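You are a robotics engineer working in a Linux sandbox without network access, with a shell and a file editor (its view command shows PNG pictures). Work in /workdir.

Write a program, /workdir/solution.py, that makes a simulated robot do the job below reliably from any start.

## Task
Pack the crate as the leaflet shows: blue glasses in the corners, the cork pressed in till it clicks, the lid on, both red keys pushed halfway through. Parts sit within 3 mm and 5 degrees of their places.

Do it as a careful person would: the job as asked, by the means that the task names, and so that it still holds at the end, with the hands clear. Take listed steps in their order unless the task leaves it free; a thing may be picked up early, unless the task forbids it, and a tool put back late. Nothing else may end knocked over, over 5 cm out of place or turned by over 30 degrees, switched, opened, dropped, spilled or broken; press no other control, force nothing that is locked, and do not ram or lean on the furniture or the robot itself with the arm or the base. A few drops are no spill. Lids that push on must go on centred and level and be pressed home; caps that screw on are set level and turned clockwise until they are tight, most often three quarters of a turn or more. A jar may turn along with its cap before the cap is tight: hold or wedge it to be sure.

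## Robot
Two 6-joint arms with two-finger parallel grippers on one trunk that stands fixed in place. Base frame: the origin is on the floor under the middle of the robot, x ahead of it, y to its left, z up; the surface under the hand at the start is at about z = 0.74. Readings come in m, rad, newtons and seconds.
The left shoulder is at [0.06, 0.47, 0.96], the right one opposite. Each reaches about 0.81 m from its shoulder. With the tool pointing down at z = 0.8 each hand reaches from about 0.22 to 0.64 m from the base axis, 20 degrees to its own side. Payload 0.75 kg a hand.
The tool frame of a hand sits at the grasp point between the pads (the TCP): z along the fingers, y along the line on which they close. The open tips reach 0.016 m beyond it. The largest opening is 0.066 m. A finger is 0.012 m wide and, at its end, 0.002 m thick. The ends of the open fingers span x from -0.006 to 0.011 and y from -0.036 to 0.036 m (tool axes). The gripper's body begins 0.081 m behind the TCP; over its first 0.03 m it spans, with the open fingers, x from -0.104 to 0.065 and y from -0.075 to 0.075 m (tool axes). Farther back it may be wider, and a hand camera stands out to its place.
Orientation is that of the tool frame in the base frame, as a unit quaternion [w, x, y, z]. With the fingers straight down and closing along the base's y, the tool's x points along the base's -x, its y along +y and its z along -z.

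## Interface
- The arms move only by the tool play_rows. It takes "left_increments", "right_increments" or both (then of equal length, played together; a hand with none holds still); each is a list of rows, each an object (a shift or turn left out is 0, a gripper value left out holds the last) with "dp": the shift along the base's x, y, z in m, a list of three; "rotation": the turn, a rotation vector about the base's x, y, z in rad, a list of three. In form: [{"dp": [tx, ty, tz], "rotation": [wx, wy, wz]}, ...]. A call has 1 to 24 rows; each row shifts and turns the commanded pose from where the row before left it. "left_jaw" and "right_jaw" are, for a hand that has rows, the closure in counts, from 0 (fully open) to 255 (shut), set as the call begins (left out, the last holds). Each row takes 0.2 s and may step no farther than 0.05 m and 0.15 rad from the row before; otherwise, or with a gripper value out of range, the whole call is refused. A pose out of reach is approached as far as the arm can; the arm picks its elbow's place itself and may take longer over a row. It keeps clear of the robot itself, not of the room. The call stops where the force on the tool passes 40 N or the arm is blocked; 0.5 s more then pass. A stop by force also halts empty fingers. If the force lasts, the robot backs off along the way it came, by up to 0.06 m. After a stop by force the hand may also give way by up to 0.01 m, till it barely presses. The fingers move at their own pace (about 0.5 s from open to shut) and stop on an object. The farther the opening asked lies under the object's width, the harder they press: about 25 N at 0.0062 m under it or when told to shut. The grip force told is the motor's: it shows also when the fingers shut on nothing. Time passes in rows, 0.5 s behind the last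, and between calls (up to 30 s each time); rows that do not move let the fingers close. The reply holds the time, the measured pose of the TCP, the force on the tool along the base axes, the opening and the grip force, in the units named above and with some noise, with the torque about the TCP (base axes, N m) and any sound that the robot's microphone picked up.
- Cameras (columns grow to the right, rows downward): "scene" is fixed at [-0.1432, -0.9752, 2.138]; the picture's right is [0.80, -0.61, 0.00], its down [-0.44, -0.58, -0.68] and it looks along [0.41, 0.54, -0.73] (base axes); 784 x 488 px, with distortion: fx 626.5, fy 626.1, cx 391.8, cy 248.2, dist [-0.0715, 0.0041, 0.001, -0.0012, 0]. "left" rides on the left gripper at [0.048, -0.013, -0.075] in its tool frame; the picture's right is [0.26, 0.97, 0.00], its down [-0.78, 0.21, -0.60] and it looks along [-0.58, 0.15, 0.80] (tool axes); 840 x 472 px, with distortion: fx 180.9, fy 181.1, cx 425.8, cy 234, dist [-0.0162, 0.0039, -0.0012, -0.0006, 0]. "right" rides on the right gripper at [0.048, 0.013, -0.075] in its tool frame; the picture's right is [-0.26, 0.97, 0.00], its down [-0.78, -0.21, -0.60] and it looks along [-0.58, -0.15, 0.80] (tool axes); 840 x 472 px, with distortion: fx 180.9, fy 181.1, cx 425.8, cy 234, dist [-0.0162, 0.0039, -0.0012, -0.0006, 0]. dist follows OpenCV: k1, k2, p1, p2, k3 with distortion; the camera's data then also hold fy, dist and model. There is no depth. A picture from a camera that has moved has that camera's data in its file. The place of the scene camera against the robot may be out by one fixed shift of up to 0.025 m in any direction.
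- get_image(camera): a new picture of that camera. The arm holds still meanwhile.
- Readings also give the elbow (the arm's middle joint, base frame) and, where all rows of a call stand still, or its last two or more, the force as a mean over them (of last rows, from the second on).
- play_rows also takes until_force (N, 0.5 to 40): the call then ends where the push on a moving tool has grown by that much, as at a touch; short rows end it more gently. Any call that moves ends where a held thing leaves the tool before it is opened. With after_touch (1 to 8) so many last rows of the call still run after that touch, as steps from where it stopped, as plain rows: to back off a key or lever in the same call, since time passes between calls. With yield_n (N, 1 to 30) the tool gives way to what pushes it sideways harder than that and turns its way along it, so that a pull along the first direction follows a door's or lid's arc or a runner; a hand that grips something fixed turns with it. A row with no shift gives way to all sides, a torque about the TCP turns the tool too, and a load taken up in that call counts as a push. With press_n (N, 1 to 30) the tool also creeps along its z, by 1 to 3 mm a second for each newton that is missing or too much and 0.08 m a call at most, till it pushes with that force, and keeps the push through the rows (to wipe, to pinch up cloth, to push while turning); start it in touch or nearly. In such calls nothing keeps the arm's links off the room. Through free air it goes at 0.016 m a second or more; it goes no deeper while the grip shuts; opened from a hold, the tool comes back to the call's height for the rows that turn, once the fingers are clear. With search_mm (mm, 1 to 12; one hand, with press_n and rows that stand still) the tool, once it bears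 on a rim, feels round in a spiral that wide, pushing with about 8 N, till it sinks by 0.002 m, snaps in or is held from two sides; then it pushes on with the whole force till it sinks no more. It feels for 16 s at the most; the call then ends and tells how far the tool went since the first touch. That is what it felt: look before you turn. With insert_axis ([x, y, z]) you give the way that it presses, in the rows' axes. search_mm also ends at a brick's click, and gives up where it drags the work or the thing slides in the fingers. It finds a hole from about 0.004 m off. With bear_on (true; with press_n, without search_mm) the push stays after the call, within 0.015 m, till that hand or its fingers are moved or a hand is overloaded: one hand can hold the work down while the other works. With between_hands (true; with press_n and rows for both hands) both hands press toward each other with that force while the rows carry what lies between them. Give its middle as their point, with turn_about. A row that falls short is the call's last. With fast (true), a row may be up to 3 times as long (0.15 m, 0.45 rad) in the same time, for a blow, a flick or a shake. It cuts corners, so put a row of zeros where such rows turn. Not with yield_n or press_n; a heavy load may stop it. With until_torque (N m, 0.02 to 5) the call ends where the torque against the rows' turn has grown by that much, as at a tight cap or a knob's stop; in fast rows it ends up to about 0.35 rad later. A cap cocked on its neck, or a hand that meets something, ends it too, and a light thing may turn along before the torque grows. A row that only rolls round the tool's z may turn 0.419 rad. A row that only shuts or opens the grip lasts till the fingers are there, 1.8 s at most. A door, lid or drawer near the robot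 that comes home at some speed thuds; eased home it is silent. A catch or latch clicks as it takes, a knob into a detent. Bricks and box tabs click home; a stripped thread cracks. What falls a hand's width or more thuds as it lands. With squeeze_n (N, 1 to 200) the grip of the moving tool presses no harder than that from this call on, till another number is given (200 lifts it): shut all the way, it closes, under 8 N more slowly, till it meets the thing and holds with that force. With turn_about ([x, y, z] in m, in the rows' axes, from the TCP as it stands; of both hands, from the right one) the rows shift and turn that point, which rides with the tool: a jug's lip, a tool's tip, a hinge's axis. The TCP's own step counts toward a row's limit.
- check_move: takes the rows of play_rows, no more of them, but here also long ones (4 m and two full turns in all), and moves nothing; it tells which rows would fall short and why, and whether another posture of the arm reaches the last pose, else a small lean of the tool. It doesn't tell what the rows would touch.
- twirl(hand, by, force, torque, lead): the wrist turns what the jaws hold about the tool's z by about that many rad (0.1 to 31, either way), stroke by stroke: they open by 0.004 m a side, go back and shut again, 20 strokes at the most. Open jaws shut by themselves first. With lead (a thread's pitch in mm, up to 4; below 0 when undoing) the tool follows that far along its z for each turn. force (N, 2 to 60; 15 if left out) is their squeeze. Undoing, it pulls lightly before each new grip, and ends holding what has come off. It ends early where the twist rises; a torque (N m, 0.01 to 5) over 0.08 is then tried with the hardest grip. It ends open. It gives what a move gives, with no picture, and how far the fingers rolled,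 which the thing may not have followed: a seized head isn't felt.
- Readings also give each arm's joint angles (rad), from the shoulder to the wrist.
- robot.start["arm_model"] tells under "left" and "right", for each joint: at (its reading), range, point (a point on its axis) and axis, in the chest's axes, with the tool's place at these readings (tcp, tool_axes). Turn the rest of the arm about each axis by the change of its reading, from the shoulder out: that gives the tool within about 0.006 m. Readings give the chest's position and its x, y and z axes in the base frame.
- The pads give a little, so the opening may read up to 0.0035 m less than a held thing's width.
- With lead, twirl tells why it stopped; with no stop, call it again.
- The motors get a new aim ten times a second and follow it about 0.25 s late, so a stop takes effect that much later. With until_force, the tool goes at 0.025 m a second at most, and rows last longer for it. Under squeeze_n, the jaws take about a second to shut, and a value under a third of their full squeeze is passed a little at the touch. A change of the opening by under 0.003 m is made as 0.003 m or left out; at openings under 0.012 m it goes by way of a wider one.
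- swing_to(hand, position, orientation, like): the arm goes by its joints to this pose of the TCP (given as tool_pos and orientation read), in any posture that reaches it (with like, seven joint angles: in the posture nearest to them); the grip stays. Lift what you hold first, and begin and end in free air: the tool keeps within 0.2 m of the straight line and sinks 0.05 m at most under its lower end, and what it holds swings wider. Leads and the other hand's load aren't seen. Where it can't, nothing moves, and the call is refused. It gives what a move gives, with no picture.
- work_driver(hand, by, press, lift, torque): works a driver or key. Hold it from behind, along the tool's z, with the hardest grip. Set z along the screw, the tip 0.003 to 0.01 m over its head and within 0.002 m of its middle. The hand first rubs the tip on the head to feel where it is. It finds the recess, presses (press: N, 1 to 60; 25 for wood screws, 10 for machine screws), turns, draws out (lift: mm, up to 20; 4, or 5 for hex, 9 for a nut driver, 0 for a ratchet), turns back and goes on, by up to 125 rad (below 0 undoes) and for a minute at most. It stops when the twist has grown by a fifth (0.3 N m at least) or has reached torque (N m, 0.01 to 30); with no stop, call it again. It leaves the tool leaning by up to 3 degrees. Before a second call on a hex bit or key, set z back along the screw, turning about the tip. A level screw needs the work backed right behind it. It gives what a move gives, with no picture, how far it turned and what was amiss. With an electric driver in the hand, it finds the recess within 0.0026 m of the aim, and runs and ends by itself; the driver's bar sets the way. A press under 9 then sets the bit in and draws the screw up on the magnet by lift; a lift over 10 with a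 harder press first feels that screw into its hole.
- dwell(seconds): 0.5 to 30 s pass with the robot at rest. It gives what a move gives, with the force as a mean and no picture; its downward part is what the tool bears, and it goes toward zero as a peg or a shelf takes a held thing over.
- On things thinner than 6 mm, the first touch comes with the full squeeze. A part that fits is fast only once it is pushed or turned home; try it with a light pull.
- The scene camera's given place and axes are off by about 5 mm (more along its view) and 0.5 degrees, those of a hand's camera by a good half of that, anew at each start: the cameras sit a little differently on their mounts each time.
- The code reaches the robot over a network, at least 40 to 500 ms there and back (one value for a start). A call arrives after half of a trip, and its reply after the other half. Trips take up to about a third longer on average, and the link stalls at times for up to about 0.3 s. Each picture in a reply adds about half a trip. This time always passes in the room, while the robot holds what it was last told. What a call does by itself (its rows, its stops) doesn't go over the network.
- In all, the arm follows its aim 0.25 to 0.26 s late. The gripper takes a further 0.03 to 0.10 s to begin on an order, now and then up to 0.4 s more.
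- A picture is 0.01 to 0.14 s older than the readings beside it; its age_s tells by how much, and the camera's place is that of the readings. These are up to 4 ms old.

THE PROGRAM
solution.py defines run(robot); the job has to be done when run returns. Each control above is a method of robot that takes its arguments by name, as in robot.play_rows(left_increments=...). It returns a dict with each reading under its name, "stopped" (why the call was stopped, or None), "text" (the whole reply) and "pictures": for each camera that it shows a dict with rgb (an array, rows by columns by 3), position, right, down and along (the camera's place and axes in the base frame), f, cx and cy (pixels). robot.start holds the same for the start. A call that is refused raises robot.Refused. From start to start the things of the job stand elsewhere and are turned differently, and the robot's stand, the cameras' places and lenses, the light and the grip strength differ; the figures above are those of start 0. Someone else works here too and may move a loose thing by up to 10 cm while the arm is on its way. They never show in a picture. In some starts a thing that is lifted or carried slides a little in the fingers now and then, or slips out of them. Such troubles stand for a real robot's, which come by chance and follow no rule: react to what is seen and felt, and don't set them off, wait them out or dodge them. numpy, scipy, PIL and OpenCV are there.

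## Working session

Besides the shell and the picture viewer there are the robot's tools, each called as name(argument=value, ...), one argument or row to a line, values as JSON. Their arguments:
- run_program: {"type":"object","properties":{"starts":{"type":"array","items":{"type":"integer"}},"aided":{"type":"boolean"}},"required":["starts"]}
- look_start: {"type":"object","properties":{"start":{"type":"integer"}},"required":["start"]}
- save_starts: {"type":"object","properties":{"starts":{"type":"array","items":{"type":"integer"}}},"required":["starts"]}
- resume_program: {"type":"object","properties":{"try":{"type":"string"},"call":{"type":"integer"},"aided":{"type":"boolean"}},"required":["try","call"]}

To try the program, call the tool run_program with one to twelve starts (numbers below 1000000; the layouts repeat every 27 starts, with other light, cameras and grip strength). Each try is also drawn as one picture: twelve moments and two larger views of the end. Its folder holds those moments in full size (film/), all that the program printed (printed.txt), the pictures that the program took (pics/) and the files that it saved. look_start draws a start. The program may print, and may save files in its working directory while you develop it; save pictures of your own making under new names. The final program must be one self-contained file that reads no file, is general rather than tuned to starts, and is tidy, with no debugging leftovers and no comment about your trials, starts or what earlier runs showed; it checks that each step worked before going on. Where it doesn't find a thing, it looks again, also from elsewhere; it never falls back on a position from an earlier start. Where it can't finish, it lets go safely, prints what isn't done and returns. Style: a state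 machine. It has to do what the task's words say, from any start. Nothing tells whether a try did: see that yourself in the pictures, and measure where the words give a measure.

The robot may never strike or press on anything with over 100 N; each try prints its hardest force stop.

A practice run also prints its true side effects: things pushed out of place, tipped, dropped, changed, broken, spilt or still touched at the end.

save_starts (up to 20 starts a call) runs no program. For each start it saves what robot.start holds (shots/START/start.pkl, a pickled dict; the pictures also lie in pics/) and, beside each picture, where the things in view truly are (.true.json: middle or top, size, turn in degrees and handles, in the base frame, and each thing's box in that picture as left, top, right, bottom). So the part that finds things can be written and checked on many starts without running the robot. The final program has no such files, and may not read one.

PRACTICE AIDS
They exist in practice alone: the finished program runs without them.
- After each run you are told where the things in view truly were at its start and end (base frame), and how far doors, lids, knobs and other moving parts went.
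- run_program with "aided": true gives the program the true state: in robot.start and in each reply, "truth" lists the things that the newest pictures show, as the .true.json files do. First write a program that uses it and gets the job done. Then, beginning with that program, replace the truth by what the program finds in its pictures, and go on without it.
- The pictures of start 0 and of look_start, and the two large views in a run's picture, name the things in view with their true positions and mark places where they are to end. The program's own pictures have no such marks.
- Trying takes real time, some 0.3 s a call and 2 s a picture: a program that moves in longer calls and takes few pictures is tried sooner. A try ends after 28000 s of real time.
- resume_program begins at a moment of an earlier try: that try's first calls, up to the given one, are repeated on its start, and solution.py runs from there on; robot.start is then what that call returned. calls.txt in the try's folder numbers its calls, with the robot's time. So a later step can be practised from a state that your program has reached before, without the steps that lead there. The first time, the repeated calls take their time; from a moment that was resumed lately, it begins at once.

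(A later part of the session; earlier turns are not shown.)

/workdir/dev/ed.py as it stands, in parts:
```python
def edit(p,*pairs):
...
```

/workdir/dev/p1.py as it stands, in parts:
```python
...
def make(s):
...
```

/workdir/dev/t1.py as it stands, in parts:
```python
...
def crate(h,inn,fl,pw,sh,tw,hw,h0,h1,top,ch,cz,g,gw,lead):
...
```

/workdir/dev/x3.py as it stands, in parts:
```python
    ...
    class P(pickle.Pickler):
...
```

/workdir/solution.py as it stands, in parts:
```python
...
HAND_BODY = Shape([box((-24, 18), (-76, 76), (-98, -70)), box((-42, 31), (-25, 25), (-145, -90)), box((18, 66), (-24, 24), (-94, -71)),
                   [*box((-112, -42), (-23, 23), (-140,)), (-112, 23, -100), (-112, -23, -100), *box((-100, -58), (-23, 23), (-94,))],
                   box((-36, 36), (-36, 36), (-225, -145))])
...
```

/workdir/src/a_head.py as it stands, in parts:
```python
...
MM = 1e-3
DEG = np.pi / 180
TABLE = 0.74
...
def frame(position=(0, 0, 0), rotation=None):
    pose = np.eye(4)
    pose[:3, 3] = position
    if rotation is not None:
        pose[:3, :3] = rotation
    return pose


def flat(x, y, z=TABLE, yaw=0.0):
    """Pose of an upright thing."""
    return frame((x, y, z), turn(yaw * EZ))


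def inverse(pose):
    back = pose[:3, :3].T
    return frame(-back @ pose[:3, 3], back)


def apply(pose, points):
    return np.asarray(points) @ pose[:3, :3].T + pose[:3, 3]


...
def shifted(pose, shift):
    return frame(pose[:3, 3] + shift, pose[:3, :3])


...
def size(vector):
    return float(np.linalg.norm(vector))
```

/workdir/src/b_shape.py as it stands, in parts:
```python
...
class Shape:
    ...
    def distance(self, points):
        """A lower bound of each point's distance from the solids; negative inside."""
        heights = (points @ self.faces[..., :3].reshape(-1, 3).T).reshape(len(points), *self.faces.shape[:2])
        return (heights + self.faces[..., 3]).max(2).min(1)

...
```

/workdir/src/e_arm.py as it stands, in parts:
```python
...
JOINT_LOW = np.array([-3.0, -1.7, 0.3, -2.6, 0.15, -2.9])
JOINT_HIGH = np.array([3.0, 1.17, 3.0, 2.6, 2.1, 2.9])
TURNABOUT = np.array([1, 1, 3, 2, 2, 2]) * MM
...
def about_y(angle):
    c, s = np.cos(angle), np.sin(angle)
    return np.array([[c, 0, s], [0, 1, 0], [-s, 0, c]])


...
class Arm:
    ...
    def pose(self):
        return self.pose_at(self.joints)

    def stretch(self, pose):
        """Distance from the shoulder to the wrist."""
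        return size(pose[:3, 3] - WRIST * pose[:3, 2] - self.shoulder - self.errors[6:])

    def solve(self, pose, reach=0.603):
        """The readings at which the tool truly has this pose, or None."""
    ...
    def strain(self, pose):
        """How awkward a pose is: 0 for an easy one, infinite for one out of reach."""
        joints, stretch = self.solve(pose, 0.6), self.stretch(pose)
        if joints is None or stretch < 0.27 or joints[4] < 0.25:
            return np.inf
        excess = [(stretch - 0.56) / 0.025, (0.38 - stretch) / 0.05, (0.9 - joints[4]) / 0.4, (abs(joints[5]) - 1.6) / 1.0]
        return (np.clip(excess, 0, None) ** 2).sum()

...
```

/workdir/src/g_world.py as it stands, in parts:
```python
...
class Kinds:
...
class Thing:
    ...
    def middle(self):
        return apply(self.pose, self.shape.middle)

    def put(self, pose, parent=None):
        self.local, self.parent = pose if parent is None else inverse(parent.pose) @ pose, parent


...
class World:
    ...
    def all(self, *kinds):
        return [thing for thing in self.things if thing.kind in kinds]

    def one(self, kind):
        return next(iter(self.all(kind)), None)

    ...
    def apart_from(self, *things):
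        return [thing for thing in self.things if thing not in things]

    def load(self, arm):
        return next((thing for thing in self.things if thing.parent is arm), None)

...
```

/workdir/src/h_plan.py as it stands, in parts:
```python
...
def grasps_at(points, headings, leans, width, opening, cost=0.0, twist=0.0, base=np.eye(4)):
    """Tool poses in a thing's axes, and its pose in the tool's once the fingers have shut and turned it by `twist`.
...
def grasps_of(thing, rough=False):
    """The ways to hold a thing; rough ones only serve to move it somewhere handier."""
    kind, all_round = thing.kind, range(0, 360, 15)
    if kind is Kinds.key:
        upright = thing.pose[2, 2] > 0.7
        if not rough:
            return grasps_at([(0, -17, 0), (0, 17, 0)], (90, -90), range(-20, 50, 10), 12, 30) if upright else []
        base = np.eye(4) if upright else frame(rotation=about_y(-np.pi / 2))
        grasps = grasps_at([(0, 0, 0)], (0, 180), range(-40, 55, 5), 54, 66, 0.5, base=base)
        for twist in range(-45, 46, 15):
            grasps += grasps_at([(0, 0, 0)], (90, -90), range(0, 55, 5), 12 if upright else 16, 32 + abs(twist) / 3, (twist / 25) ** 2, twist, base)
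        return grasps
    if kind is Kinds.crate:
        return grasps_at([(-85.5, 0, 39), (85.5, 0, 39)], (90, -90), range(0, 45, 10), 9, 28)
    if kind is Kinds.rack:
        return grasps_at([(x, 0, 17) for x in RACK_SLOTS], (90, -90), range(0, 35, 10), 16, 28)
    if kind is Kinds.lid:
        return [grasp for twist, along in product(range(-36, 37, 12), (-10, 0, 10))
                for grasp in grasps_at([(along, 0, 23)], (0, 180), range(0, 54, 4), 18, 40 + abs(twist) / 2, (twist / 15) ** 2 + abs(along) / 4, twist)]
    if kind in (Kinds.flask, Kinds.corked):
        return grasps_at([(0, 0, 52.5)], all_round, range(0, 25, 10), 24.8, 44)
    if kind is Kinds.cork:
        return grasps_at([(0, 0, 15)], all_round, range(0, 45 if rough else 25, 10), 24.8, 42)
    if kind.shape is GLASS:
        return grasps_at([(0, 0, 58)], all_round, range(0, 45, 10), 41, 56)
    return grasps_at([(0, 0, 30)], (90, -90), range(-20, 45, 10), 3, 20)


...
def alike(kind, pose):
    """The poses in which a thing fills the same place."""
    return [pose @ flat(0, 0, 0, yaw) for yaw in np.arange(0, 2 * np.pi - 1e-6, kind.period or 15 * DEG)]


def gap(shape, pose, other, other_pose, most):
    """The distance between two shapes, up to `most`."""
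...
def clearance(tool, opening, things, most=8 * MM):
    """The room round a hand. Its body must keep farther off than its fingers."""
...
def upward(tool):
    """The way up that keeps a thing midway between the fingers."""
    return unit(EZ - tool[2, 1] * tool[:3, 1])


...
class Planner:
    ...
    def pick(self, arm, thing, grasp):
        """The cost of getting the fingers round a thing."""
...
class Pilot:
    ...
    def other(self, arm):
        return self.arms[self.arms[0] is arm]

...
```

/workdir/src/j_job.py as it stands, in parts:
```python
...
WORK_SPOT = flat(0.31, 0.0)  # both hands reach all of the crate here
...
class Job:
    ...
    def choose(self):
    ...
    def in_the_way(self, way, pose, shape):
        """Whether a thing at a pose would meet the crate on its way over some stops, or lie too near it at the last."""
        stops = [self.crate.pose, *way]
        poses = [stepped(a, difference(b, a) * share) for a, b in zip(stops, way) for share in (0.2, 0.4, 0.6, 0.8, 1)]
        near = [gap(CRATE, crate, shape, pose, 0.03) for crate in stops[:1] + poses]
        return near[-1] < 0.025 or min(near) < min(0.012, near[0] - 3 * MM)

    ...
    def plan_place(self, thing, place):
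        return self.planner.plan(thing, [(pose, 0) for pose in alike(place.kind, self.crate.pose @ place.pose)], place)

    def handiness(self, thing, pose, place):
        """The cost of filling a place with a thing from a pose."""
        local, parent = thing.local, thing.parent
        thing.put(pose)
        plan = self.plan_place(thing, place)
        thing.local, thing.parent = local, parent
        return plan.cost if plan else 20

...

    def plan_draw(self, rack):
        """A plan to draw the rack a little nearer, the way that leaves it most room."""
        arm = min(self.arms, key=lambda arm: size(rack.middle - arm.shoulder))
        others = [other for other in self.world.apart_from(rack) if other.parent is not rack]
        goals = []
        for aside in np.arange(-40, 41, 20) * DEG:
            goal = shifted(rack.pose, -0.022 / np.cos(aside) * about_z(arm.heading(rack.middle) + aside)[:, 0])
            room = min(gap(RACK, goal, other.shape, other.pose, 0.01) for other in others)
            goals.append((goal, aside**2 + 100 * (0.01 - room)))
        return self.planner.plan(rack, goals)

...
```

```bash
cd /workdir; cat dev/x3.py dev/p1.py dev/rp.py dev/lib.py dev/ed.py dev/pics.py
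```

```text
import sys,time,pickle,traceback,os,re; sys.path.insert(0,'/workdir/dev')
from spy import Spy
np.set_printoptions(precision=1,suppress=True,linewidth=200,formatter={'float':lambda x:'%.1f'%x})
def _save(job,state,path):
    names={id(v):k for k,v in globals().items() if isinstance(v,(Shape,type))}; names.update({id(v):'Kinds.'+k for k,v in vars(Kinds).items() if isinstance(v,Kind)})
    class P(pickle.Pickler):
        def persistent_id(s,o):
            if o is job.robot: return 'robot'
            if isinstance(o,np.ndarray) and o.size>200000: return 'none'
            if getattr(o,'__name__','')=='note' and callable(o): return 'none'
            if isinstance(o,(Shape,type,Kind)) and id(o) in names: return names[id(o)]
    with open(path,'wb') as f: P(f).dump((job,state))
def _load(path,robot):
    class U(pickle.Unpickler):
        def persistent_load(s,k): return robot if k=='robot' else None if k=='none' else eval(k)
    return U(open(path,'rb')).load()
def run(robot):
    robot=Spy(robot); log=open('log.txt','w'); state=None
    def note(*w): print('%4d %3d %4.0f'%(robot.n,robot.pics,robot.last['time']),*w,file=log,flush=True)
    if robot.start.get('time',robot.start['pictures'] and 1)>0.5:
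        start=re.search(r'start(\d+)',os.getcwd()).group(1)
        path=[l.strip() for l in open('/workdir/dev/resume.txt') if f'start{start}/' in l][-1]
        job,state=_load(path,robot); robot.n=int(os.path.basename(path).split('_')[0]); robot.last={'time':0}
    else: job=Job(robot)
    globals()['note']=note; os.makedirs('ck',exist_ok=True)
    def wrap_state(name):
        f=getattr(Job,name)
        def g(self):
            _save(self,name,'ck/%d_%s.pkl'%(robot.n,name)); r=f(self)
            if name in('check','put_down') and robot.truth:
                thing=self.plan.thing; T=robot.truth; c=[t for t in T if 'plywood crate' in t['name']]
                t=min((t for t in T if t['name']!='plywood crate'),key=lambda t:size(t['centre']-thing.middle))
                if c and name=='check':
                    C=nearest_alike(Kinds.crate,flat(*c[0]['centre'][:2],yaw=(c[0]['yaw']+90)*DEG),self.crate.pose)
                    note('  TRUE',t['name'],apply(inverse(C),t['centre'])/MM,'yaw',wrap(t['yaw']-c[0]['yaw'],180),'tilt',t['tilt'],'crate',difference(self.crate.pose,C)[[0,1,5]]/(MM,MM,DEG))
                else: note('  TRUE',t['name'],np.array(t['centre'])/MM,t['yaw'],t['tilt'])
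            return r
        g.__name__=name; setattr(Job,name,g)
    for name in('choose','carry','enter','check','put_down','recover','search','inspect','finish'): wrap_state(name)
    follow=Arm.follow
    def f2(self,path,free=True):
        follow(self,path,free)
        if self.short>.008: note('  short',self.hand,round(self.short/MM),free,self.pose[:3,3]/MM)
    Arm.follow=f2
    try: job.run(state and getattr(job,state))
    except Exception: note(traceback.format_exc())
    note('END cpu',time.process_time())
"""plans the whole job on the true layouts with ideal moves"""
from lib import *
import sys
note=lambda *w:0
def truth(s):
    T={}
    for f in glob.glob(f'/workdir/shots/{s}/pics/*.true.json'):
        for t in json.load(open(f))['things']: T[(t['name'],tuple(t['centre']))]=t
    return list(T.values())
def make(s):
    T=truth(s); g=lambda n:[t for t in T if t['name']==n]
    st=pickle.load(open(f'/workdir/shots/{s}/start.pkl','rb')); job=Job(FakeRobot(st)); W=job.world
    P=lambda t,z=TABLE:flat(*t['centre'][:2],z,(t['yaw']+90)*DEG)
    job.crate=W.add(Kinds.crate,P(g('plywood crate')[0])); W.add(Kinds.lid,P(g('crate lid')[0]))
    rack=W.add(Kinds.rack,P(min(g('card divider'),key=lambda t:t['centre'][0]))@frame((-RACK_SLOTS[0]*MM,0,0)))
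    for kind,x in zip([Kinds.slots_up]*2+[Kinds.slots_down]*2,RACK_SLOTS): W.add(kind,frame((x*MM,0,BOARD*MM)),rack)
    def add(kind,p): W.add(kind,p).put(p,W.under(p[:3,3]))
    f=g('green flask')[0]; add(Kinds.flask,P(f,f['centre'][2]-.029))
    for t in g('red lid key'): add(Kinds.key,P(t,t['centre'][2])@(frame(rotation=about_y(np.pi/2)) if 60<t['tilt']<120 else np.eye(4)))
    B=sorted(g('blue cordial glass'),key=lambda t:-t['centre'][1]); O=sorted(g('orange cordial glass'),key=lambda t:-t['centre'][1])
    for t in B: add(Kinds.blue,P(t,.744)); add(Kinds.orange,shifted(P(t,.744),np.subtract(O[0]['centre'],B[0]['centre'])))
    add(Kinds.cork,flat(.33,.45))
    W.add(Kinds.leaflet,flat(job.crate.pose[0,3]+.235,.14))
    for a in job.arms: a.joints=a.solve(job.pilot.home(a))
    job.inspected=True; job.scout.find_tray()
    return job
if __name__=='__main__':
  for s in map(int,sys.argv[1:]):
    job=make(s); out=[]; t0=time.time()
    try:
        for _ in range(26):
            if not job.todo: break
            job.choose(); p=job.plan; tool=p.thing.pose@p.grasp.pose
            if p.cost>3 and p.thing.kind.period and p.thing.kind is not Kinds.slots_down or p.thing.kind is Kinds.lid or not p.place or p.thing.kind is Kinds.key: out.append('%s%s%s:%.1f/%d'%('' if p.place else '*',p.thing.kind.name.split()[-1],p.arm.hand[0].upper(),p.cost,np.arccos(-tool[2,2])/DEG))
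            goal=p.goal
            if p.thing is job.crate and len(job.way)>1: out.append("via")
            if goal[2,2]<-.7: goal=goal@frame(rotation=about_y(np.pi))
            p.thing.put(goal,job.crate if p.place else None)
            if p.place: p.thing.place=job.todo.pop(0)
    except Trouble as e: out.append('TROUBLE '+str(e))
    print(s,'%.0fs'%(time.time()-t0),*out,flush=True)
"""replay: job,robot=resume('013_start5',283,'check')"""
from lib import *
from pics import picpath
_src=open('/workdir/dev/x3.py').read(); exec(_src[_src.index('def _save'):_src.index('def run(')],globals())
class Replay:
    class Refused(Exception): pass
    def __init__(s,d,n):
        s.d=d; s.L=readspy(d); s.first=int(open(d+'/log.txt').read(4)) if 0 else 0; s.n=n; s.truth=None
        s.off=len(open(d+'/calls.txt').read().strip().split('\n'))-(len(s.L)-1)
        s.start={**s.L[0][2],'pictures':{h:s.pic(f'{d}/pics/000_{h}') for h in HANDS if os.path.exists(f'{d}/pics/000_{h}.png')}}
    def pic(s,p):
        d=json.load(open(p+'.json')); d['rgb']=cv2.imread(p+'.png')[:,:,::-1].copy(); return d
    def __getattr__(s,name):
        if name.startswith('_'): raise AttributeError(name)
        def call(**k):
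            s.n+=1; i=s.n-s.off
            if i>=len(s.L): raise StopIteration('end of record')
            nm,kk,r=s.L[i]
            if nm!=name: raise StopIteration(f'diverged at {s.n}: {name} vs {nm}')
            if name=='get_image':
                s.pics=sum(x[0]=='get_image' for x in s.L[:i+1]); r={**r,'pictures':{k['camera']:s.pic(picpath(s.d,s.pics)[:-4])}}; s.truth=r.get('truth')
            return r
        return call
def resume(run,n,state):
    d='/workdir/runs/'+run; robot=Replay(d,n); job,st=_load(f'{d}/ck/{n}_{state}.pkl',robot); globals()['note']=lambda *w:print(robot.n,*w); return job,robot
def cks(run,state): return sorted(int(os.path.basename(p).split('_')[0]) for p in glob.glob(f'/workdir/runs/{run}/ck/*_{state}.pkl'))
import glob
for _f in sorted(glob.glob('/workdir/src/*.py')): exec(compile(open(_f).read(),_f,'exec'),globals())
import pickle,json,os,time
from util import zoom,save,lastrun
from sheet import sheet
def loadview(path):
    path=path[:-4] if path.endswith('.png') else path
    d=json.load(open(path+'.json')); d['rgb']=cv2.imread(path+'.png')[:,:,::-1].copy(); return View(d)
def overlay(view,parts,s=3,crop=None,gamma=.7,pad=20,maxw=None):
    pts=[]
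    for shape,seen,*o in parts:
        t=Trace(view,shape,seen,o[0] if o else (),spacing=3)
        if t.count: pts.append(view.project(apply(seen,t.points)))
    P=np.concatenate(pts) if pts else np.array([[420.,230]])
    if crop is None:
        a=np.maximum(P.min(0)-pad,0).astype(int); b=np.minimum(P.max(0)+pad,view.limits+1).astype(int); crop=(*a,*b)
    if maxw: s=min(maxw/(crop[2]-crop[0]),maxw*.75/(crop[3]-crop[1]))
    im=zoom((view.colour.clip(0,1)*255),*crop,s,gamma,0)
    for k,p in enumerate(pts):
        for q in p: cv2.circle(im,tuple(np.round(((q-crop[:2]+.5)*s-.5)*16).astype(int)),14,[(255,0,255),(0,255,255),(0,255,0),(255,255,0),(255,255,255)][k%5],-1,cv2.LINE_AA,4)
    return im
def grid(name,ims,cols,labels=None): sheet([np.ascontiguousarray(i[:,:,::-1]) for i in ims],cols,f'/workdir/v/{name}.png',1.0,labels)
def fitdims(build,D,items,free=None,reaches=(4,3,2,2),mk=lambda a:Shape(*a),psp=None):
    """items: list of [view,seen]; refines seen and dims jointly"""
    D=dict(D); free=free or list(D); psp=np.r_[[.005]*3,[3*DEG]*3] if psp is None else psp
    for reach in reaches:
        S=mk(build(**D)); Sd=[mk(build(**{**D,k:D[k]+.05})) for k in free]
        H=np.eye(len(free))/3.**2; g=np.zeros(len(free)); sup=[]
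        for it in items:
            v,seen=it[:2]; oth=it[2] if len(it)>2 else ()
            f=Fit(lambda x:[(v,S,seen@nudge(x),oth)],psp).refine((reach,)); seen=it[1]=seen@nudge(f.x); sup.append(f.support)
            t=Trace(v,S,seen,oth,spacing=3)
            if t.count<5: continue
            t.search(seen,reach); gap,w=t.pull(np.zeros(t.count),max(.7,reach/2.5)); eye=inverse(seen)[:3,3]
            Jp=np.array([t.offsets(seen@nudge(e*1e-5))/1e-5 for e in np.eye(6)]).T
            Jd=[]
            for s in Sd:
                E=s.outline(eye); P=E[t.index,0]+t.share[:,None]*(E[t.index,1]-E[t.index,0])
                Jd.append(((v.project(apply(seen,P))-t.origin)*t.normal).sum(1)/.05)
            J=np.c_[Jp,np.array(Jd).T]; A=J.T@(J*w[:,None]); b=J.T@(w*gap); A[:6,:6]+=np.diag(1/psp**2)
            K=A[6:,:6]@np.linalg.inv(A[:6,:6]); H+=A[6:,6:]-K@A[:6,6:]; g+=b[6:]-K@b[:6]
        d=np.linalg.solve(H,g)
        for k,e in zip(free,d): D[k]=round(float(D[k]+e),2)
        print(reach,round(np.mean(sup),3),{k:D[k] for k in free})
    print('sd',dict(zip(free,np.sqrt(np.diag(np.linalg.inv(H))).round(2).tolist())))
    return D
from spy import readspy
np.set_printoptions(precision=2,suppress=True,linewidth=170)
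class FakeRobot:
    def __init__(s,start,d='/workdir/runs/008_start6'): s.start={**start,'pictures':{h:{**json.load(open(f'{d}/pics/000_{h}.json')),'rgb':np.full((472,840,3),99,np.uint8)} for h in HANDS}}
def loadrun(d):
    """-> arms, shots [(tag,note,hand,joints,opening,png)], truth"""
    L=readspy(d); arms={h:Arm(FakeRobot(L[0][2]),h) for h in HANDS}; shots=[]; tag=None; note={}; n=0; truth={}
    pics=[p for p in sorted(glob.glob(d+'/pics/*.png'),key=lambda p:int(os.path.basename(p).split('_')[0])) if not os.path.basename(p).startswith('000')]
    for name,k,r in L:
        for t in r.get('truth',[]): truth.setdefault((t['name'],tuple(t['centre'])),t)
        if name=='note':
            if k['tag']!='acc': tag,note=k['tag'],r
        elif name=='get_image':
            a=arms[k['camera']]; shots.append((tag,note,a.hand,a.joints,a.opening,pics[n])); n+=1
        elif name!='start':
            for a in arms.values():
                if a.hand+'_tool_pos' in r: a._read(r)
    return arms,shots,list(truth.values())
def shotview(arms,s): return arms[s[2]].place_view(loadview(s[5]),s[3],s[4])
def edit(p,*pairs):
    p='/workdir/src/'+p; s=open(p).read()
    for a,b in zip(pairs[::2],pairs[1::2]):
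        if isinstance(a,tuple):
            i=s.index(a[0]); a=s[i:s.index(a[1],i) if a[1] else None]
        assert s.count(a)==1,(p,s.count(a),a)
        s=s.replace(a,b)
    open(p,'w').write(s)
"""python pics.py run cols crop(x0,y0,x1,y1) scale n...  (n = picture count as in the log)"""
from lib import *
import sys
def picpath(d,n): return [p for p in sorted(glob.glob(d+'/pics/*.png'),key=lambda p:int(os.path.basename(p).split('_')[0])) if not os.path.basename(p).startswith('000')][n-1]
if __name__=='__main__':
    d=glob.glob('/workdir/runs/'+sys.argv[1])[-1]; c=eval(sys.argv[3]); ns=list(map(int,sys.argv[5:]))
    grid('a',[zoom(loadview(picpath(d,n)).colour.clip(0,1)*255,*c,float(sys.argv[4]),.75,0) for n in ns],int(sys.argv[2]),[str(n) for n in ns])
```

```bash
cd /workdir/dev; cat t7.py; python t7.py | cut -c1-260
```

```text
from lib import *
for s in range(27):
    T={}
    for f in glob.glob(f'/workdir/shots/{s}/**/*.true.json',recursive=True):
        d=json.load(open(f)); d=d['things'] if isinstance(d,dict) else d
        for t in d: T[(t['name'],tuple(t['centre']))]=t
    g=lambda n:[t for t in T.values() if t['name']==n]
    f=lambda t:'(%.2f %5.2f %4d%s)'%(t['centre'][0],t['centre'][1],t['yaw'],' t%d'%t['tilt'] if t.get('tilt',0) not in (0,180) else '')
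    d=sorted(g('card divider'),key=lambda t:t['centre'][0])
    print(s,'C',f(g('plywood crate')[0]),'K',*[f(t) for t in g('red lid key')],'F',*[f(t) for t in g('green flask')],'D4',f(d[-1]),'L',f(g('crate lid')[0]))
0 C (0.46  0.06  -91) K (0.48  0.27  -78) (0.61  0.09   15) F (0.45  0.39  161) D4 (0.63  0.32  -92) L (0.73 -0.24 -106)
1 C (0.47  0.06  -79) K (0.30  0.26  118) (0.38  0.21  166) F (0.42  0.41   63 t19) D4 (0.63  0.31  -90) L (0.71 -0.22  -80)
2 C (0.48  0.03  -95) K (0.29  0.20  -38) (0.48  0.24  -97) F (0.46  0.41  101) D4 (0.63  0.29  -97) L (0.70 -0.23  -95)
3 C (0.49  0.03  -89) K (0.49  0.28 -113) (0.64  0.11  107) F (0.45  0.42 -147 t21) D4 (0.62  0.29  -91) L (0.73 -0.20 -111)
4 C (0.46  0.04  -87) K (0.43  0.21   83) (0.30  0.22  145) F (0.38  0.33  -84) D4 (0.63  0.28  -98) L (0.72 -0.21  -96)
5 C (0.49  0.02  -87) K (0.37  0.19  104) (0.63  0.14   77) F (0.45  0.36   20) D4 (0.63  0.31  -90) L (0.70 -0.26  -89)
6 C (0.56  0.02  -89) K (0.39  0.13   34) (0.37  0.23  152) F (0.39  0.30   68) D4 (0.68  0.26  -90) L (0.76 -0.27  -90)
7 C (0.51 -0.03  -95) K (0.33  0.08  123) (0.69  0.35   -1) F (0.52  0.34  -83 t15) D4 (0.63  0.21  -90) L (0.70 -0.34  -86)
8 C (0.46  0.07  -92) K (0.36  0.30  149) (0.39  0.21  141) F (0.42  0.39  162 t15) D4 (0.63  0.29  -92) L (0.71 -0.23  -79)
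9 C (0.49  0.05  -91) K (0.51  0.19  -44 t16) (0.35  0.19   57) F (0.29  0.34 -144) D4 (0.63  0.31  -90) L (0.72 -0.24  -81)
10 C (0.52 -0.06  -87) K (0.59  0.07  151 t90) (0.65  0.36   12) F (0.47  0.29 -169) D4 (0.66  0.20  -89) L (0.76 -0.31  -93)
11 C (0.50  0.04  -90) K (0.31  0.20 -144) (0.38  0.09  -96) F (0.36  0.33  123) D4 (0.64  0.31  -90) L (0.71 -0.22  -82)
12 C (0.46  0.07  -89) K (0.61  0.09  -53) (0.43  0.32 -150 t17) F (0.43  0.48   68 t16) D4 (0.63  0.36  -95) L (0.73 -0.17 -112)
13 C (0.54  0.00  -90) K (0.66  0.08   72) (0.38  0.12  110) F (0.49  0.39  133 t14) D4 (0.67  0.26  -91) L (0.75 -0.29  -91)
14 C (0.48  0.07  -90) K (0.66  0.06  -90) (0.44  0.24 -132) F (0.42  0.47  172) D4 (0.63  0.30  -90) L (0.71 -0.23  -95)
15 C (0.47  0.06  -84) K (0.32  0.28   20) (0.63  0.12   32) F (0.33  0.38  167) D4 (0.63  0.31  -90) L (0.71 -0.26  -82)
16 C (0.49  0.12  -90) K (0.33  0.25  -68) (0.64  0.08 -125) F (0.42  0.47  -51 t16) D4 (0.64  0.37  -84) L (0.72 -0.18  -92)
17 C (0.46  0.06 -100) K (0.39  0.26 -172) (0.61  0.17  151 t90) F (0.27  0.32  144) D4 (0.63  0.31  -90) L (0.73 -0.25 -105)
18 C (0.51  0.06  -81) K (0.38  0.13   96) (0.41  0.22   23 t10) F (0.30  0.41  -87) D4 (0.63  0.31  -90) L (0.73 -0.26  -89)
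19 C (0.50  0.07  -86) K (0.39  0.23 -103) (0.36 -0.07  115) F (0.47  0.33  121) D4 (0.63  0.31  -88) L (0.71 -0.22  -92)
20 C (0.46 -0.01  -89) K (0.45  0.14 -145 t17) (0.62 -0.09 -118) F (0.49  0.36   79) D4 (0.63  0.26  -90) L (0.72 -0.29  -96)
21 C (0.49  0.06  -94) K (0.35  0.18   68) (0.40  0.23 -112) F (0.37  0.43 -110) D4 (0.63  0.31  -90) L (0.73 -0.23  -98)
22 C (0.46  0.04  -88) K (0.64  0.09  104) (0.39  0.23   14 t11) F (0.43  0.41  107) D4 (0.61  0.31  -93) L (0.72 -0.23 -102)
23 C (0.50  0.10  -91) K (0.57  0.23   -3) (0.38  0.31 -133) F (0.30  0.38 -128) D4 (0.63  0.36  -90) L (0.71 -0.15  -81)
24 C (0.55  0.01  -86) K (0.43 -0.01  -98) (0.32  0.12 -149) F (0.51  0.39 -167 t18) D4 (0.68  0.26  -90) L (0.76 -0.29  -90)
25 C (0.51  0.09  -98) K (0.39  0.27   58) (0.46  0.30  149) F (0.31  0.43  -29) D4 (0.63  0.36  -90) L (0.70 -0.20  -88)
26 C (0.48  0.11  -78) K (0.39  0.28  -53) (0.34  0.35  -40) F (0.42  0.47   90 t14) D4 (0.63  0.36  -90) L (0.70 -0.20  -99)
```

```bash
cd /workdir/dev; (timeout 500 python p1.py 0 1 2 3 4 5 6 7 8 9 10 11 12 > /tmp/pa.txt 2>&1 &) ; timeout 550 python p1.py 13 14 15 16 17 18 19 20 21 22 23 24 25 26 > /tmp/pb.txt 2>&1; sleep 5; cat /tmp/pa.txt /tmp/pb.txt | cut -c1-330
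```

```text
0 8s *crateL:0.0/0 lidR:4.3/44 keyL:4.2/9 *keyL:8.7/35 keyL:2.1/9
1 2s *crateL:0.0/0 lidR:2.5/36 keyL:3.4/9 keyL:3.4/0
2 2s *crateL:0.0/0 lidR:2.1/36 keyL:9.2/10 keyL:2.8/0
3 8s *crateL:0.1/10 lidR:9.7/48 keyL:4.2/9 *keyL:8.9/35 keyL:2.1/9
4 2s *crateL:0.0/0 via lidR:4.1/40 keyL:9.9/9 keyL:2.2/9
5 7s *crateL:0.1/10 lidR:1.7/32 keyL:4.8/10 *keyL:7.4/25 keyL:2.0/9
6 12s *keyL:2.4/0 *crateL:1.3/20 *rackL:0.0/10 *rackL:0.0/0 lidR:6.2/48 keyL:3.3/9 *keyL:5.2/4 keyL:2.1/9
7 2s *keyL:1.5/0 *crateR:0.1/10 lidR:1.0/24 keyL:7.5/9 keyL:4.1/20
8 2s *crateL:0.0/0 via lidR:2.6/36 keyL:3.3/9 keyL:3.8/0
9 2s *crateL:0.0/0 via lidR:2.8/36 keyL:3.2/20 keyL:2.1/0
10 67s *crateR:0.0/0 *rackL:0.0/10 *rackL:0.0/0 lidR:4.8/48 keyL:4.7/20 *keyL:10.1/25 *keyL:4.9/0 *keyL:4.9/0 *keyL:4.9/0 *keyL:4.9/0 *keyL:4.9/0 *keyL:4.9/0
11 12s *keyL:2.5/4 *crateL:0.1/10 via lidR:2.5/36 keyL:3.3/20 *keyL:4.2/0 keyL:2.0/9
12 2s *crateL:0.0/0 via lidR:16.1/51 keyL:4.1/20 keyL:2.7/9
13 17s *keyL:1.3/0 *crateL:1.3/20 *rackL:0.8/0 *rackL:0.6/0 lidR:3.4/40 *keyL:5.9/4 keyL:3.4/20 TROUBLE the key is out of reach
14 8s *crateL:0.0/0 lidR:3.0/40 keyL:4.2/9 *keyL:16.7/50 keyL:2.5/10
15 7s *crateL:0.0/0 lidR:1.8/32 keyL:3.8/9 *keyL:8.0/30 keyL:2.0/9
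16 9s *crateL:0.0/0 via lidR:6.8/48 keyL:4.4/20 *keyL:9.4/35 keyL:2.0/9
17 74s *crateL:0.0/0 lidR:3.8/40 keyL:3.3/9 *keyL:7.7/15 *keyL:4.9/0 *keyL:4.9/0 *keyL:4.9/0 *keyL:4.9/0 *keyL:4.9/0 *keyL:4.9/0 *keyL:4.9/0 *keyL:4.9/0
18 3s *keyL:2.7/4 *crateL:0.1/0 via lidR:3.3/40 keyL:3.6/20 keyL:2.4/0
19 3s *keyR:1.5/0 *crateL:0.0/0 lidR:3.0/40 keyR:4.4/0 keyL:2.5/9
20 11s *crateR:0.1/0 lidR:2.3/36 keyR:7.9/29 *keyL:10.4/0 keyL:2.1/9
21 2s *crateL:0.0/0 lidR:4.1/40 keyL:3.3/20 keyL:2.8/0
22 8s *crateL:0.0/0 lidR:3.8/40 keyL:3.2/20 *keyL:10.1/40 keyL:2.1/9
23 2s *crateL:0.0/0 via lidR:7.2/48 keyL:3.5/20 keyL:3.5/0
24 13s *keyR:2.9/9 *keyL:1.4/0 *crateL:1.3/20 *rackL:1.3/10 *rackL:0.5/0 lidR:5.0/48 keyR:2.6/9 *keyL:4.6/0 keyL:2.1/9
25 2s *crateL:0.0/0 via lidR:2.8/36 keyL:3.2/20 keyL:2.8/0
26 2s *crateL:0.0/0 via lidR:3.7/40 keyL:3.3/9 keyL:2.3/9
```

```bash
cd /workdir/dev; python - <<'E'
from ed import edit
edit('h_plan.py','grasps = grasps_at([(0, 0, 0)], (0, 180), range(-40, 55, 5), 54, 66, 0.5, base=base)','grasps = grasps_at([(0, 0, 1.5)], (0, 180), range(-40, 55, 5), 54, 66, 0.5, base=base)')
E
(timeout 500 python p1.py 10 14 > /tmp/pa.txt 2>&1 &) ; timeout 550 python p1.py 13 17 > /tmp/pb.txt 2>&1; sleep 15; cat /tmp/pa.txt /tmp/pb.txt | cut -c1-330
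```

```text
10 60s *crateR:0.0/0 *rackL:0.0/10 *rackL:0.0/0 lidR:4.8/48 keyL:4.7/20 *keyL:10.1/25 *keyL:4.4/4 *keyL:4.4/4 *keyL:4.4/4 *keyL:4.4/4 *keyL:4.4/4 *keyL:4.4/4
14 7s *crateL:0.0/0 lidR:3.0/40 keyL:4.2/9 *keyL:16.7/50 keyL:2.5/10
13 22s *keyL:1.3/0 *crateL:1.3/20 *rackL:0.8/0 *rackL:0.6/0 lidR:3.4/40 *keyL:5.9/4 keyL:3.4/20 TROUBLE the key is out of reach
17 57s *crateL:0.0/0 lidR:3.8/40 keyL:3.3/9 *keyL:7.7/15 *keyL:4.4/4 *keyL:4.4/4 *keyL:4.4/4 *keyL:4.4/4 *keyL:4.4/4 *keyL:4.4/4 *keyL:4.4/4 *keyL:4.4/4
```

```bash
cd /workdir/dev; cat > p3.py <<'E'
from p1 import *
job=make(10); P=job.planner; W=job.world
key=[k for k in W.all(Kinds.key) if k.pose[2,2]<.7][0]
job.crate.put(WORK_SPOT)
key.put(flat(.33,.26,yaw=0.3)@Kinds.key.rests[1])
print(key.pose)
for arm in job.arms[:1]:
  for g in grasps_of(key,True)[:38]:
    tool=key.pose@g.pose
    ends=[]
    for rest in (Kinds.key.rests[0],Kinds.key.rests[0]@frame(rotation=about_y(np.pi))):
        e=flat(.33,.26,yaw=0.3)@rest@inverse(g.held)
        ends.append('%d/%.1f/%.1f'%(np.arccos(-e[2,2])/DEG,arm.strain(e),clearance(e,.061,[])/MM))
    print(round(np.arccos(-tool[2,2])/DEG),round(arm.strain(tool),1),round(clearance(tool,.066,[])/MM,1),round(P.pick(arm,key,g),1),ends, gap(HAND_BODY, tool, key.shape, key.pose, 4 * MM))
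E
python p3.py
```

```text
[[ 0.   -0.3   0.96  0.33]
 [ 0.    0.96  0.3   0.26]
 [-1.    0.    0.    0.75]
 [ 0.    0.    0.    1.  ]]
40 0.0 2.6 inf ['50/4.6/3.2', '130/inf/-189.3'] 0.004
35 0.0 2.9 inf ['54/inf/-4.4', '125/inf/-185.0'] 0.004
30 0.0 3.2 inf ['60/inf/-13.3', '119/inf/-179.3'] 0.004
25 0.0 3.6 inf ['65/inf/-22.2', '115/inf/-172.3'] 0.004
20 0.0 4.0 inf ['70/inf/-30.9', '110/inf/-163.9'] 0.004
15 0.0 4.4 0.8 ['74/inf/-39.4', '105/inf/-154.4'] 0.004
10 0.2 4.9 0.8 ['80/inf/-47.7', '99/inf/-143.6'] 0.004
5 0.6 5.4 1.0 ['85/inf/-55.5', '94/inf/-131.8'] 0.004
0 1.1 6.0 1.4 ['90/inf/-63.0', '89/inf/-119.0'] 0.004
5 1.7 5.5 2.2 ['95/inf/-72.0', '84/inf/-108.8'] 0.004
10 2.3 5.0 2.9 ['100/inf/-80.5', '80/inf/-97.8'] 0.004
15 2.9 4.6 3.7 ['105/inf/-93.3', '74/0.0/-86.0'] 0.004
20 3.4 4.2 4.3 ['110/inf/-112.2', '70/0.0/-73.6'] 0.004
25 3.8 3.8 4.9 ['115/inf/-130.3', '65/0.0/-60.7'] 0.004
30 4.1 3.5 5.4 ['119/inf/-147.3', '59/0.0/-47.3'] 0.004
35 4.3 3.2 5.8 ['125/inf/-163.3', '54/0.0/-33.6'] 0.004
40 4.5 3.0 6.2 ['130/inf/-178.1', '49/0.0/-19.6'] 0.004
45 4.6 2.8 6.5 ['135/inf/-191.5', '44/0.0/-5.5'] 0.004
50 4.6 2.7 6.8 ['140/inf/-203.5', '39/0.0/3.1'] 0.004
40 3.4 2.6 5.7 ['130/inf/-189.3', '50/1.3/3.2'] 0.004
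35 3.6 2.9 5.5 ['125/inf/-185.0', '54/1.3/-4.4'] 0.004
30 3.7 3.2 5.2 ['119/inf/-179.3', '60/1.3/-13.3'] 0.004
25 3.7 3.6 4.9 ['115/inf/-172.3', '65/1.3/-22.2'] 0.004
20 3.5 4.0 4.5 ['110/inf/-163.9', '70/1.3/-30.9'] 0.004
15 3.2 4.4 4.0 ['105/inf/-154.4', '74/1.3/-39.4'] 0.004
10 2.7 4.9 3.3 ['99/inf/-143.6', '80/inf/-47.7'] 0.004
5 2.1 5.4 2.6 ['94/0.1/-131.8', '85/inf/-55.5'] 0.004
0 1.6 6.0 2.0 ['89/0.3/-119.0', '90/inf/-63.0'] 0.004
5 1.2 5.5 1.7 ['85/0.5/-108.8', '94/inf/-72.0'] 0.004
10 1.0 5.0 1.6 ['80/0.9/-97.8', '100/inf/-80.5'] 0.004
15 0.9 4.6 1.6 ['74/1.3/-86.0', '105/inf/-93.3'] 0.004
20 0.9 4.2 1.8 ['70/1.7/-73.6', '110/inf/-112.2'] 0.004
25 1.0 3.8 2.1 ['65/2.1/-60.7', '115/inf/-130.3'] 0.004
30 1.1 3.5 2.4 ['59/2.5/-47.3', '119/inf/-147.3'] 0.004
35 1.2 3.2 2.7 ['54/2.8/-33.6', '125/inf/-163.3'] 0.004
40 1.2 3.0 inf ['49/3.0/-19.6', '130/inf/-178.1'] 0.004
45 1.3 2.8 inf ['45/3.3/-5.5', '135/inf/-191.5'] 0.004
50 1.3 2.7 inf ['40/3.5/3.1', '140/inf/-203.5'] 0.004
```

```bash
cd /workdir/dev; cat > p3.py <<'E'
from p1 import *
job=make(13); P=job.planner; W=job.world
try:
  for _ in range(26):
    job.choose(); p=job.plan; p.thing.put(p.goal,job.crate if p.place else None)
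    if p.place: p.thing.place=job.todo.pop(0)
except Trouble as e: print(e)
key=[k for k in W.all(Kinds.key) if not k.place][0]
print(key.pose, W.one(Kinds.rack).pose)
for arm in job.arms:
  for g in grasps_of(key,True):
    tool=key.pose@g.pose
    if arm.stretch(tool)<.605:
        print(arm.hand,round(g.width/MM),round(np.arccos(-tool[2,2])/DEG),round(arm.stretch(tool),3),round(arm.strain(tool),1),round(arm.strain(shifted(tool,.03*upward(tool))),1),round(clearance(tool,g.opening,[])/MM,1),round(clearance(tool,g.opening,W.apart_from(key))/MM,1),round(P.pick(arm,key,g),1),arm.solve(tool))
E
python p3.py
```

```text
the key is out of reach
[[-0.95 -0.31  0.    0.66]
 [ 0.31 -0.95  0.    0.08]
 [ 0.    0.    1.    0.75]
 [ 0.    0.    0.    1.  ]] [[ 1.    0.02  0.    0.53]
 [-0.02  1.    0.    0.25]
 [ 0.    0.    1.    0.74]
 [ 0.    0.    0.    1.  ]]
left 54 40 0.585 inf 2.3 4.6 4.6 inf None
left 54 35 0.597 inf inf 4.9 4.9 inf None
left 54 35 0.605 inf inf 5.2 5.2 inf None
left 54 40 0.591 inf 1.8 5.0 5.0 inf None
left 54 45 0.579 inf 1.5 4.8 4.8 inf None
left 54 50 0.569 2.0 1.8 4.7 0.0 inf [-0.64  1.15  0.9   0.81  0.35 -1.  ]
left 12 45 0.598 inf inf 3.3 -5.3 inf None
left 12 50 0.589 inf inf 3.2 -11.3 inf None
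```

```bash
cd /workdir/dev; python - <<'E'
import pickle
st=pickle.load(open('/workdir/shots/0/start.pkl','rb'))
for j in st['arm_model']['left']['joints'] if isinstance(st['arm_model']['left'],dict) and 'joints' in st['arm_model']['left'] else [st['arm_model']['left']]: print(j)
E
grep -h "take" /workdir/runs/013_start5/log.txt; cat /workdir/runs/013_start5/log.txt | tail -30 | cut -c1-200
```

```text
{'at': [0.90809, 0.30788, 0.0, 1.34931, 0.00035, 1.49784, 0.90565], 'range': [[-3.05433, 3.05433], [-1.81514, 1.22173], [0.0, 0.0], [0.03491, 3.10669], [-3.05433, 3.05433], [-1.8326, 2.19911], [-3.05433, 3.05433]], 'point': [[0.06, 0.47, -0.048], [0.06, 0.47, 0.0], [0.06, 0.47, 0.0], [0.1508, 0.3536, 0.2679], [0.2734, 0.1965, 0.2506], [0.3348, 0.118, 0.242], [0.3339, 0.1191, 0.1373]], 'axis': [[0.0, 0.0, -1.0], [0.7883, 0.6153, 0.0], [0.0, 0.0, 0.0], [0.7883, 0.6153, 0.0], [-0.613, 0.7854, 0.0862], [0.7883, 0.6153, -0.0004], [0.0086, -0.0104, 0.9999]], 'slides': [False, False, False, False, False, False, False], 'tcp': [0.3331, 0.1201, 0.0423], 'tool_axes': [[-1.0, 0.0015, 0.0078], [0.0016, 0.9999, 0.0104], [-0.0078, 0.0104, -0.9999]]}
  36  16   84 take crate left 0.1 [495.7 24.3 797.8] lean 10 stretch 0.541
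  62  23  144 take divider with its slots up left 0.0 [532.9 309.6 769.0] lean 0 stretch 0.498
  96  33  205 take divider with its slots up left 0.0 [565.5 310.2 769.6] lean 0 stretch 0.529
 128  43  262 take divider with its slots down left 6.2 [599.7 310.0 769.3] lean 30 stretch 0.539
 161  53  322 take divider with its slots down left 6.4 [633.2 310.5 769.7] lean 30 stretch 0.572
 195  63  384 take flask left 0.0 [454.2 355.2 780.6] lean 2 stretch 0.419
 224  71  438 take cork left 2.4 [363.9 351.2 750.3] lean 19 stretch 0.36
 260  79  511 take blue glass right 0.4 [550.7 -350.7 778.8] lean 21 stretch 0.494
 286  84  560 take blue glass right 0.0 [546.4 -285.3 778.3] lean 10 stretch 0.495
 310  89  601 take blue glass right 0.0 [541.2 -218.8 777.7] lean 10 stretch 0.515
 334  94  641 take blue glass right 0.0 [535.5 -153.3 777.4] lean 9 stretch 0.55
 360  99  683 take orange glass right 1.9 [483.3 -354.8 779.1] lean 20 stretch 0.426
 383 104  724 take orange glass right 0.2 [479.4 -288.7 779.5] lean 10 stretch 0.45
 407 109  765 take orange glass right 0.0 [474.0 -222.4 780.3] lean 1 stretch 0.496
 431 114  806 take orange glass right 5.8 [469.4 -157.4 779.7] lean 30 stretch 0.488
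 456 119  851 take lid right 2.1 [707.5 -255.9 755.9] lean 32 stretch 0.583
 466 121  868   shut [-0.3 -0.9 -0.5] [0.6 -0.1 -0.2] opening 19.5
 471 121  885   watcher [451.8 162.5 886.3] [0.3 -0.6 -0.8]
 473 123  885   compare 67/240 0/0 78/66 77/192 [-0.2 0.2 -0.1 -0.0 0.2 -0.8] [1.1 -1.3 -0.1 -0.1 0.4 0.6] [-0.5 -0.1 -0.6 -0.1 0.2 0.4]
 476 125  887   compare 65/241 0/0 84/68 76/196 [-0.1 -0.1 0.1 -0.0 -0.0 0.0] [1.0 0.8 -0.2 -0.0 0.3 -0.0] [0.3 0.6 -0.4 -0.1 0.2 0.5]
 487 125  903   brink 11 [0.1 -0.1 0.4 0.8 -0.3 -0.2]
 488 125  905   probe [-0.6 -2.8 -15.1 -0.8 0.3 0.2] [0.6 1.5 0.5]
 490 127  905   compare 67/207 78/90 77/120 74/136 [0.1 0.1 -0.1 -0.1 -0.1 0.2] [-0.1 -2.3 0.3 -0.1 0.3 -0.5] [0.3 1.0 -0.1 -0.1 0.3 -0.0]
 490 127  905   probed [0.2 -0.5 -15.9 -0.5 0.2 0.4]
 491 127  908   seated [-0.2 -0.3 0.8 -0.3 -0.5 0.2] [0.8 1.5 8.6] 19.5 
 495 129  912   compare 68/195 79/104 75/152 77/131 [0.9 0.2 1.0 -0.4 0.1 -0.3] [0.4 0.4 0.4 -0.4 0.3 -0.4] [0.1 1.4 -0.2 -0.3 0.3 -0.4]
 495 129  912   check [0.4 -0.4 0.6 -0.0 -0.1 0.0]
 495 129  912   TRUE crate lid [0.0 -1.0 99.0] yaw 0.0 tilt 0 crate [4.9 0.1 0.1]
 495 129  912 Traceback (most recent call last):
  File "solution.py", line 1739, in run
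    try: job.run(state and getattr(job,state))
         ~~~~~~~^^^^^^^^^^^^^^^^^^^^^^^^^^^^^^
  File "solution.py", line 1360, in run
    state = state()
  File "solution.py", line 1728, in g
    _save(self,name,'ck/%d_%s.pkl'%(robot.n,name)); r=f(self)
                                                      ~^^^^^^
  File "solution.py", line 1558, in choose
    self.plan = self.planner.plan(thing, grasps_of(thing), goals, entry)
                                         ~~~~~~~~~^^^^^^^
  File "solution.py", line 1076, in grasps_of
    return grasps_at([(0, -15, 0)], (90, -90), range(-20, 50, 10), 12, 30) * upright
           ~~~~~~~~~~~~~~~~~~~~~~~~~~~~~~~~~~~~~~~~~~~~~~~~~~~~~~~~~~~~~~~~^~~~~~~~~
TypeError: can't multiply sequence by non-int of type 'numpy.bool'

 495 129  912 END cpu 45.237347177
```

```bash
cd /workdir/dev; python - <<'E'
from ed import edit
edit('e_arm.py','[3.0, 1.17, 3.0','[3.0, 1.205, 3.0')
edit('j_job.py',('    def handiness(self','    def plan_draw'),'''    def cost_from(self, thing, pose, planning):
        """The cost of a plan if a thing lay at a pose."""
        local, parent = thing.local, thing.parent
        thing.put(pose)
        plan = planning()
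        thing.local, thing.parent = local, parent
        return plan.cost if plan else 20

    def free_spots(self, thing):
        """Poses at the best few spots that are free for a thing, each with a cost."""
        spots = []
        for x, y in product((0.27, 0.33, 0.39), (0.2, 0.26, 0.32, 0.38, -0.2, -0.26, -0.32)):
            room = min(other.shape.distance(apply(inverse(other.pose), [(x, y, TABLE + 3 * MM)]))[0] for other in self.world.apart_from(thing))
            if room > thing.shape.radius + 0.02 and not self.in_the_way(self.way, flat(x, y) @ thing.kind.rests[0], thing.shape):
                spots.append((0.1 / room + 4 * size(thing.middle[:2] - (x, y)) + 10 * abs(abs(y) - 0.23), x, y))
        yaws = np.arange(0, thing.kind.period + 1e-6 * (not thing.kind.period), 30 * DEG)
        return [(flat(x, y, yaw=yaw), cost) for cost, x, y in sorted(spots)[:4] for yaw in yaws]

    def plan_shift(self, thing, place=None):
        """A plan to put a thing at a free spot: upright and handy for a place if that can be done, else handy for that."""
        def goals(rests, planning):
            costs = [(spot, cost + (self.cost_from(thing, spot @ rests[0], planning) if place else 0)) for spot, cost in spots]
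            return [(pose @ rest, cost) for spot, cost in costs for pose in alike(thing.kind, spot) for rest in rests]

        def set_upright():
            return self.planner.plan(thing, standing, rough=True)

        spots, (upright, *lying) = self.free_spots(thing), thing.kind.rests
        on_side = abs(thing.pose[2, 2]) < 0.7
        standing = goals([upright] + [upright @ frame(rotation=about_y(np.pi))] * on_side, lambda: self.plan_place(thing, place))
        return set_upright() or on_side and self.planner.plan(thing, goals(lying, set_upright), rough=True)

''')
E
(timeout 500 python p1.py 10 14 > /tmp/pa.txt 2>&1 &) ; timeout 550 python p1.py 13 17 > /tmp/pb.txt 2>&1; sleep 15; cat /tmp/pa.txt /tmp/pb.txt | cut -c1-330
```

```text
Traceback (most recent call last):
  File "/workdir/dev/p1.py", line 33, in <module>
    job.choose(); p=job.plan; tool=p.thing.pose@p.grasp.pose
    ~~~~~~~~~~^^
  File "/workdir/src/j_job.py", line 90, in choose
    self.plan = self.plan_room() or self.plan_packing()
                                    ~~~~~~~~~~~~~~~~~^^
  File "/workdir/src/j_job.py", line 176, in plan_packing
    plan = self.plan_draw(thing.parent) if racked else self.plan_shift(thing, place if thing in things else None)
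                                                       ~~~~~~~~~~~~~~~^^^^^^^^^^^^^^^^^^^^^^^^^^^^^^^^^^^^^^^^^^^
  File "/workdir/src/j_job.py", line 147, in plan_shift
    standing = goals([upright] + [upright @ frame(rotation=about_y(np.pi))] * on_side, lambda: self.plan_place(thing, place))
                                 ~~~~~~~~~~~~~~~~~~~~~~~~~~~~~~~~~~~~~~~~~~~^~~~~~~~~
TypeError: can't multiply sequence by non-int of type 'numpy.bool'
Traceback (most recent call last):
  File "/workdir/dev/p1.py", line 33, in <module>
    job.choose(); p=job.plan; tool=p.thing.pose@p.grasp.pose
    ~~~~~~~~~~^^
  File "/workdir/src/j_job.py", line 90, in choose
    self.plan = self.plan_room() or self.plan_packing()
                ~~~~~~~~~~~~~~^^
  File "/workdir/src/j_job.py", line 113, in plan_room
    return next(filter(None, shifts), plan)
  File "/workdir/src/j_job.py", line 112, in <genexpr>
    shifts = (self.plan_shift(thing) for thing in things if thing.shape.radius < 0.05)
              ~~~~~~~~~~~~~~~^^^^^^^
  File "/workdir/src/j_job.py", line 147, in plan_shift
    standing = goals([upright] + [upright @ frame(rotation=about_y(np.pi))] * on_side, lambda: self.plan_place(thing, place))
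                                 ~~~~~~~~~~~~~~~~~~~~~~~~~~~~~~~~~~~~~~~~~~~^~~~~~~~~
TypeError: can't multiply sequence by non-int of type 'numpy.bool'
```

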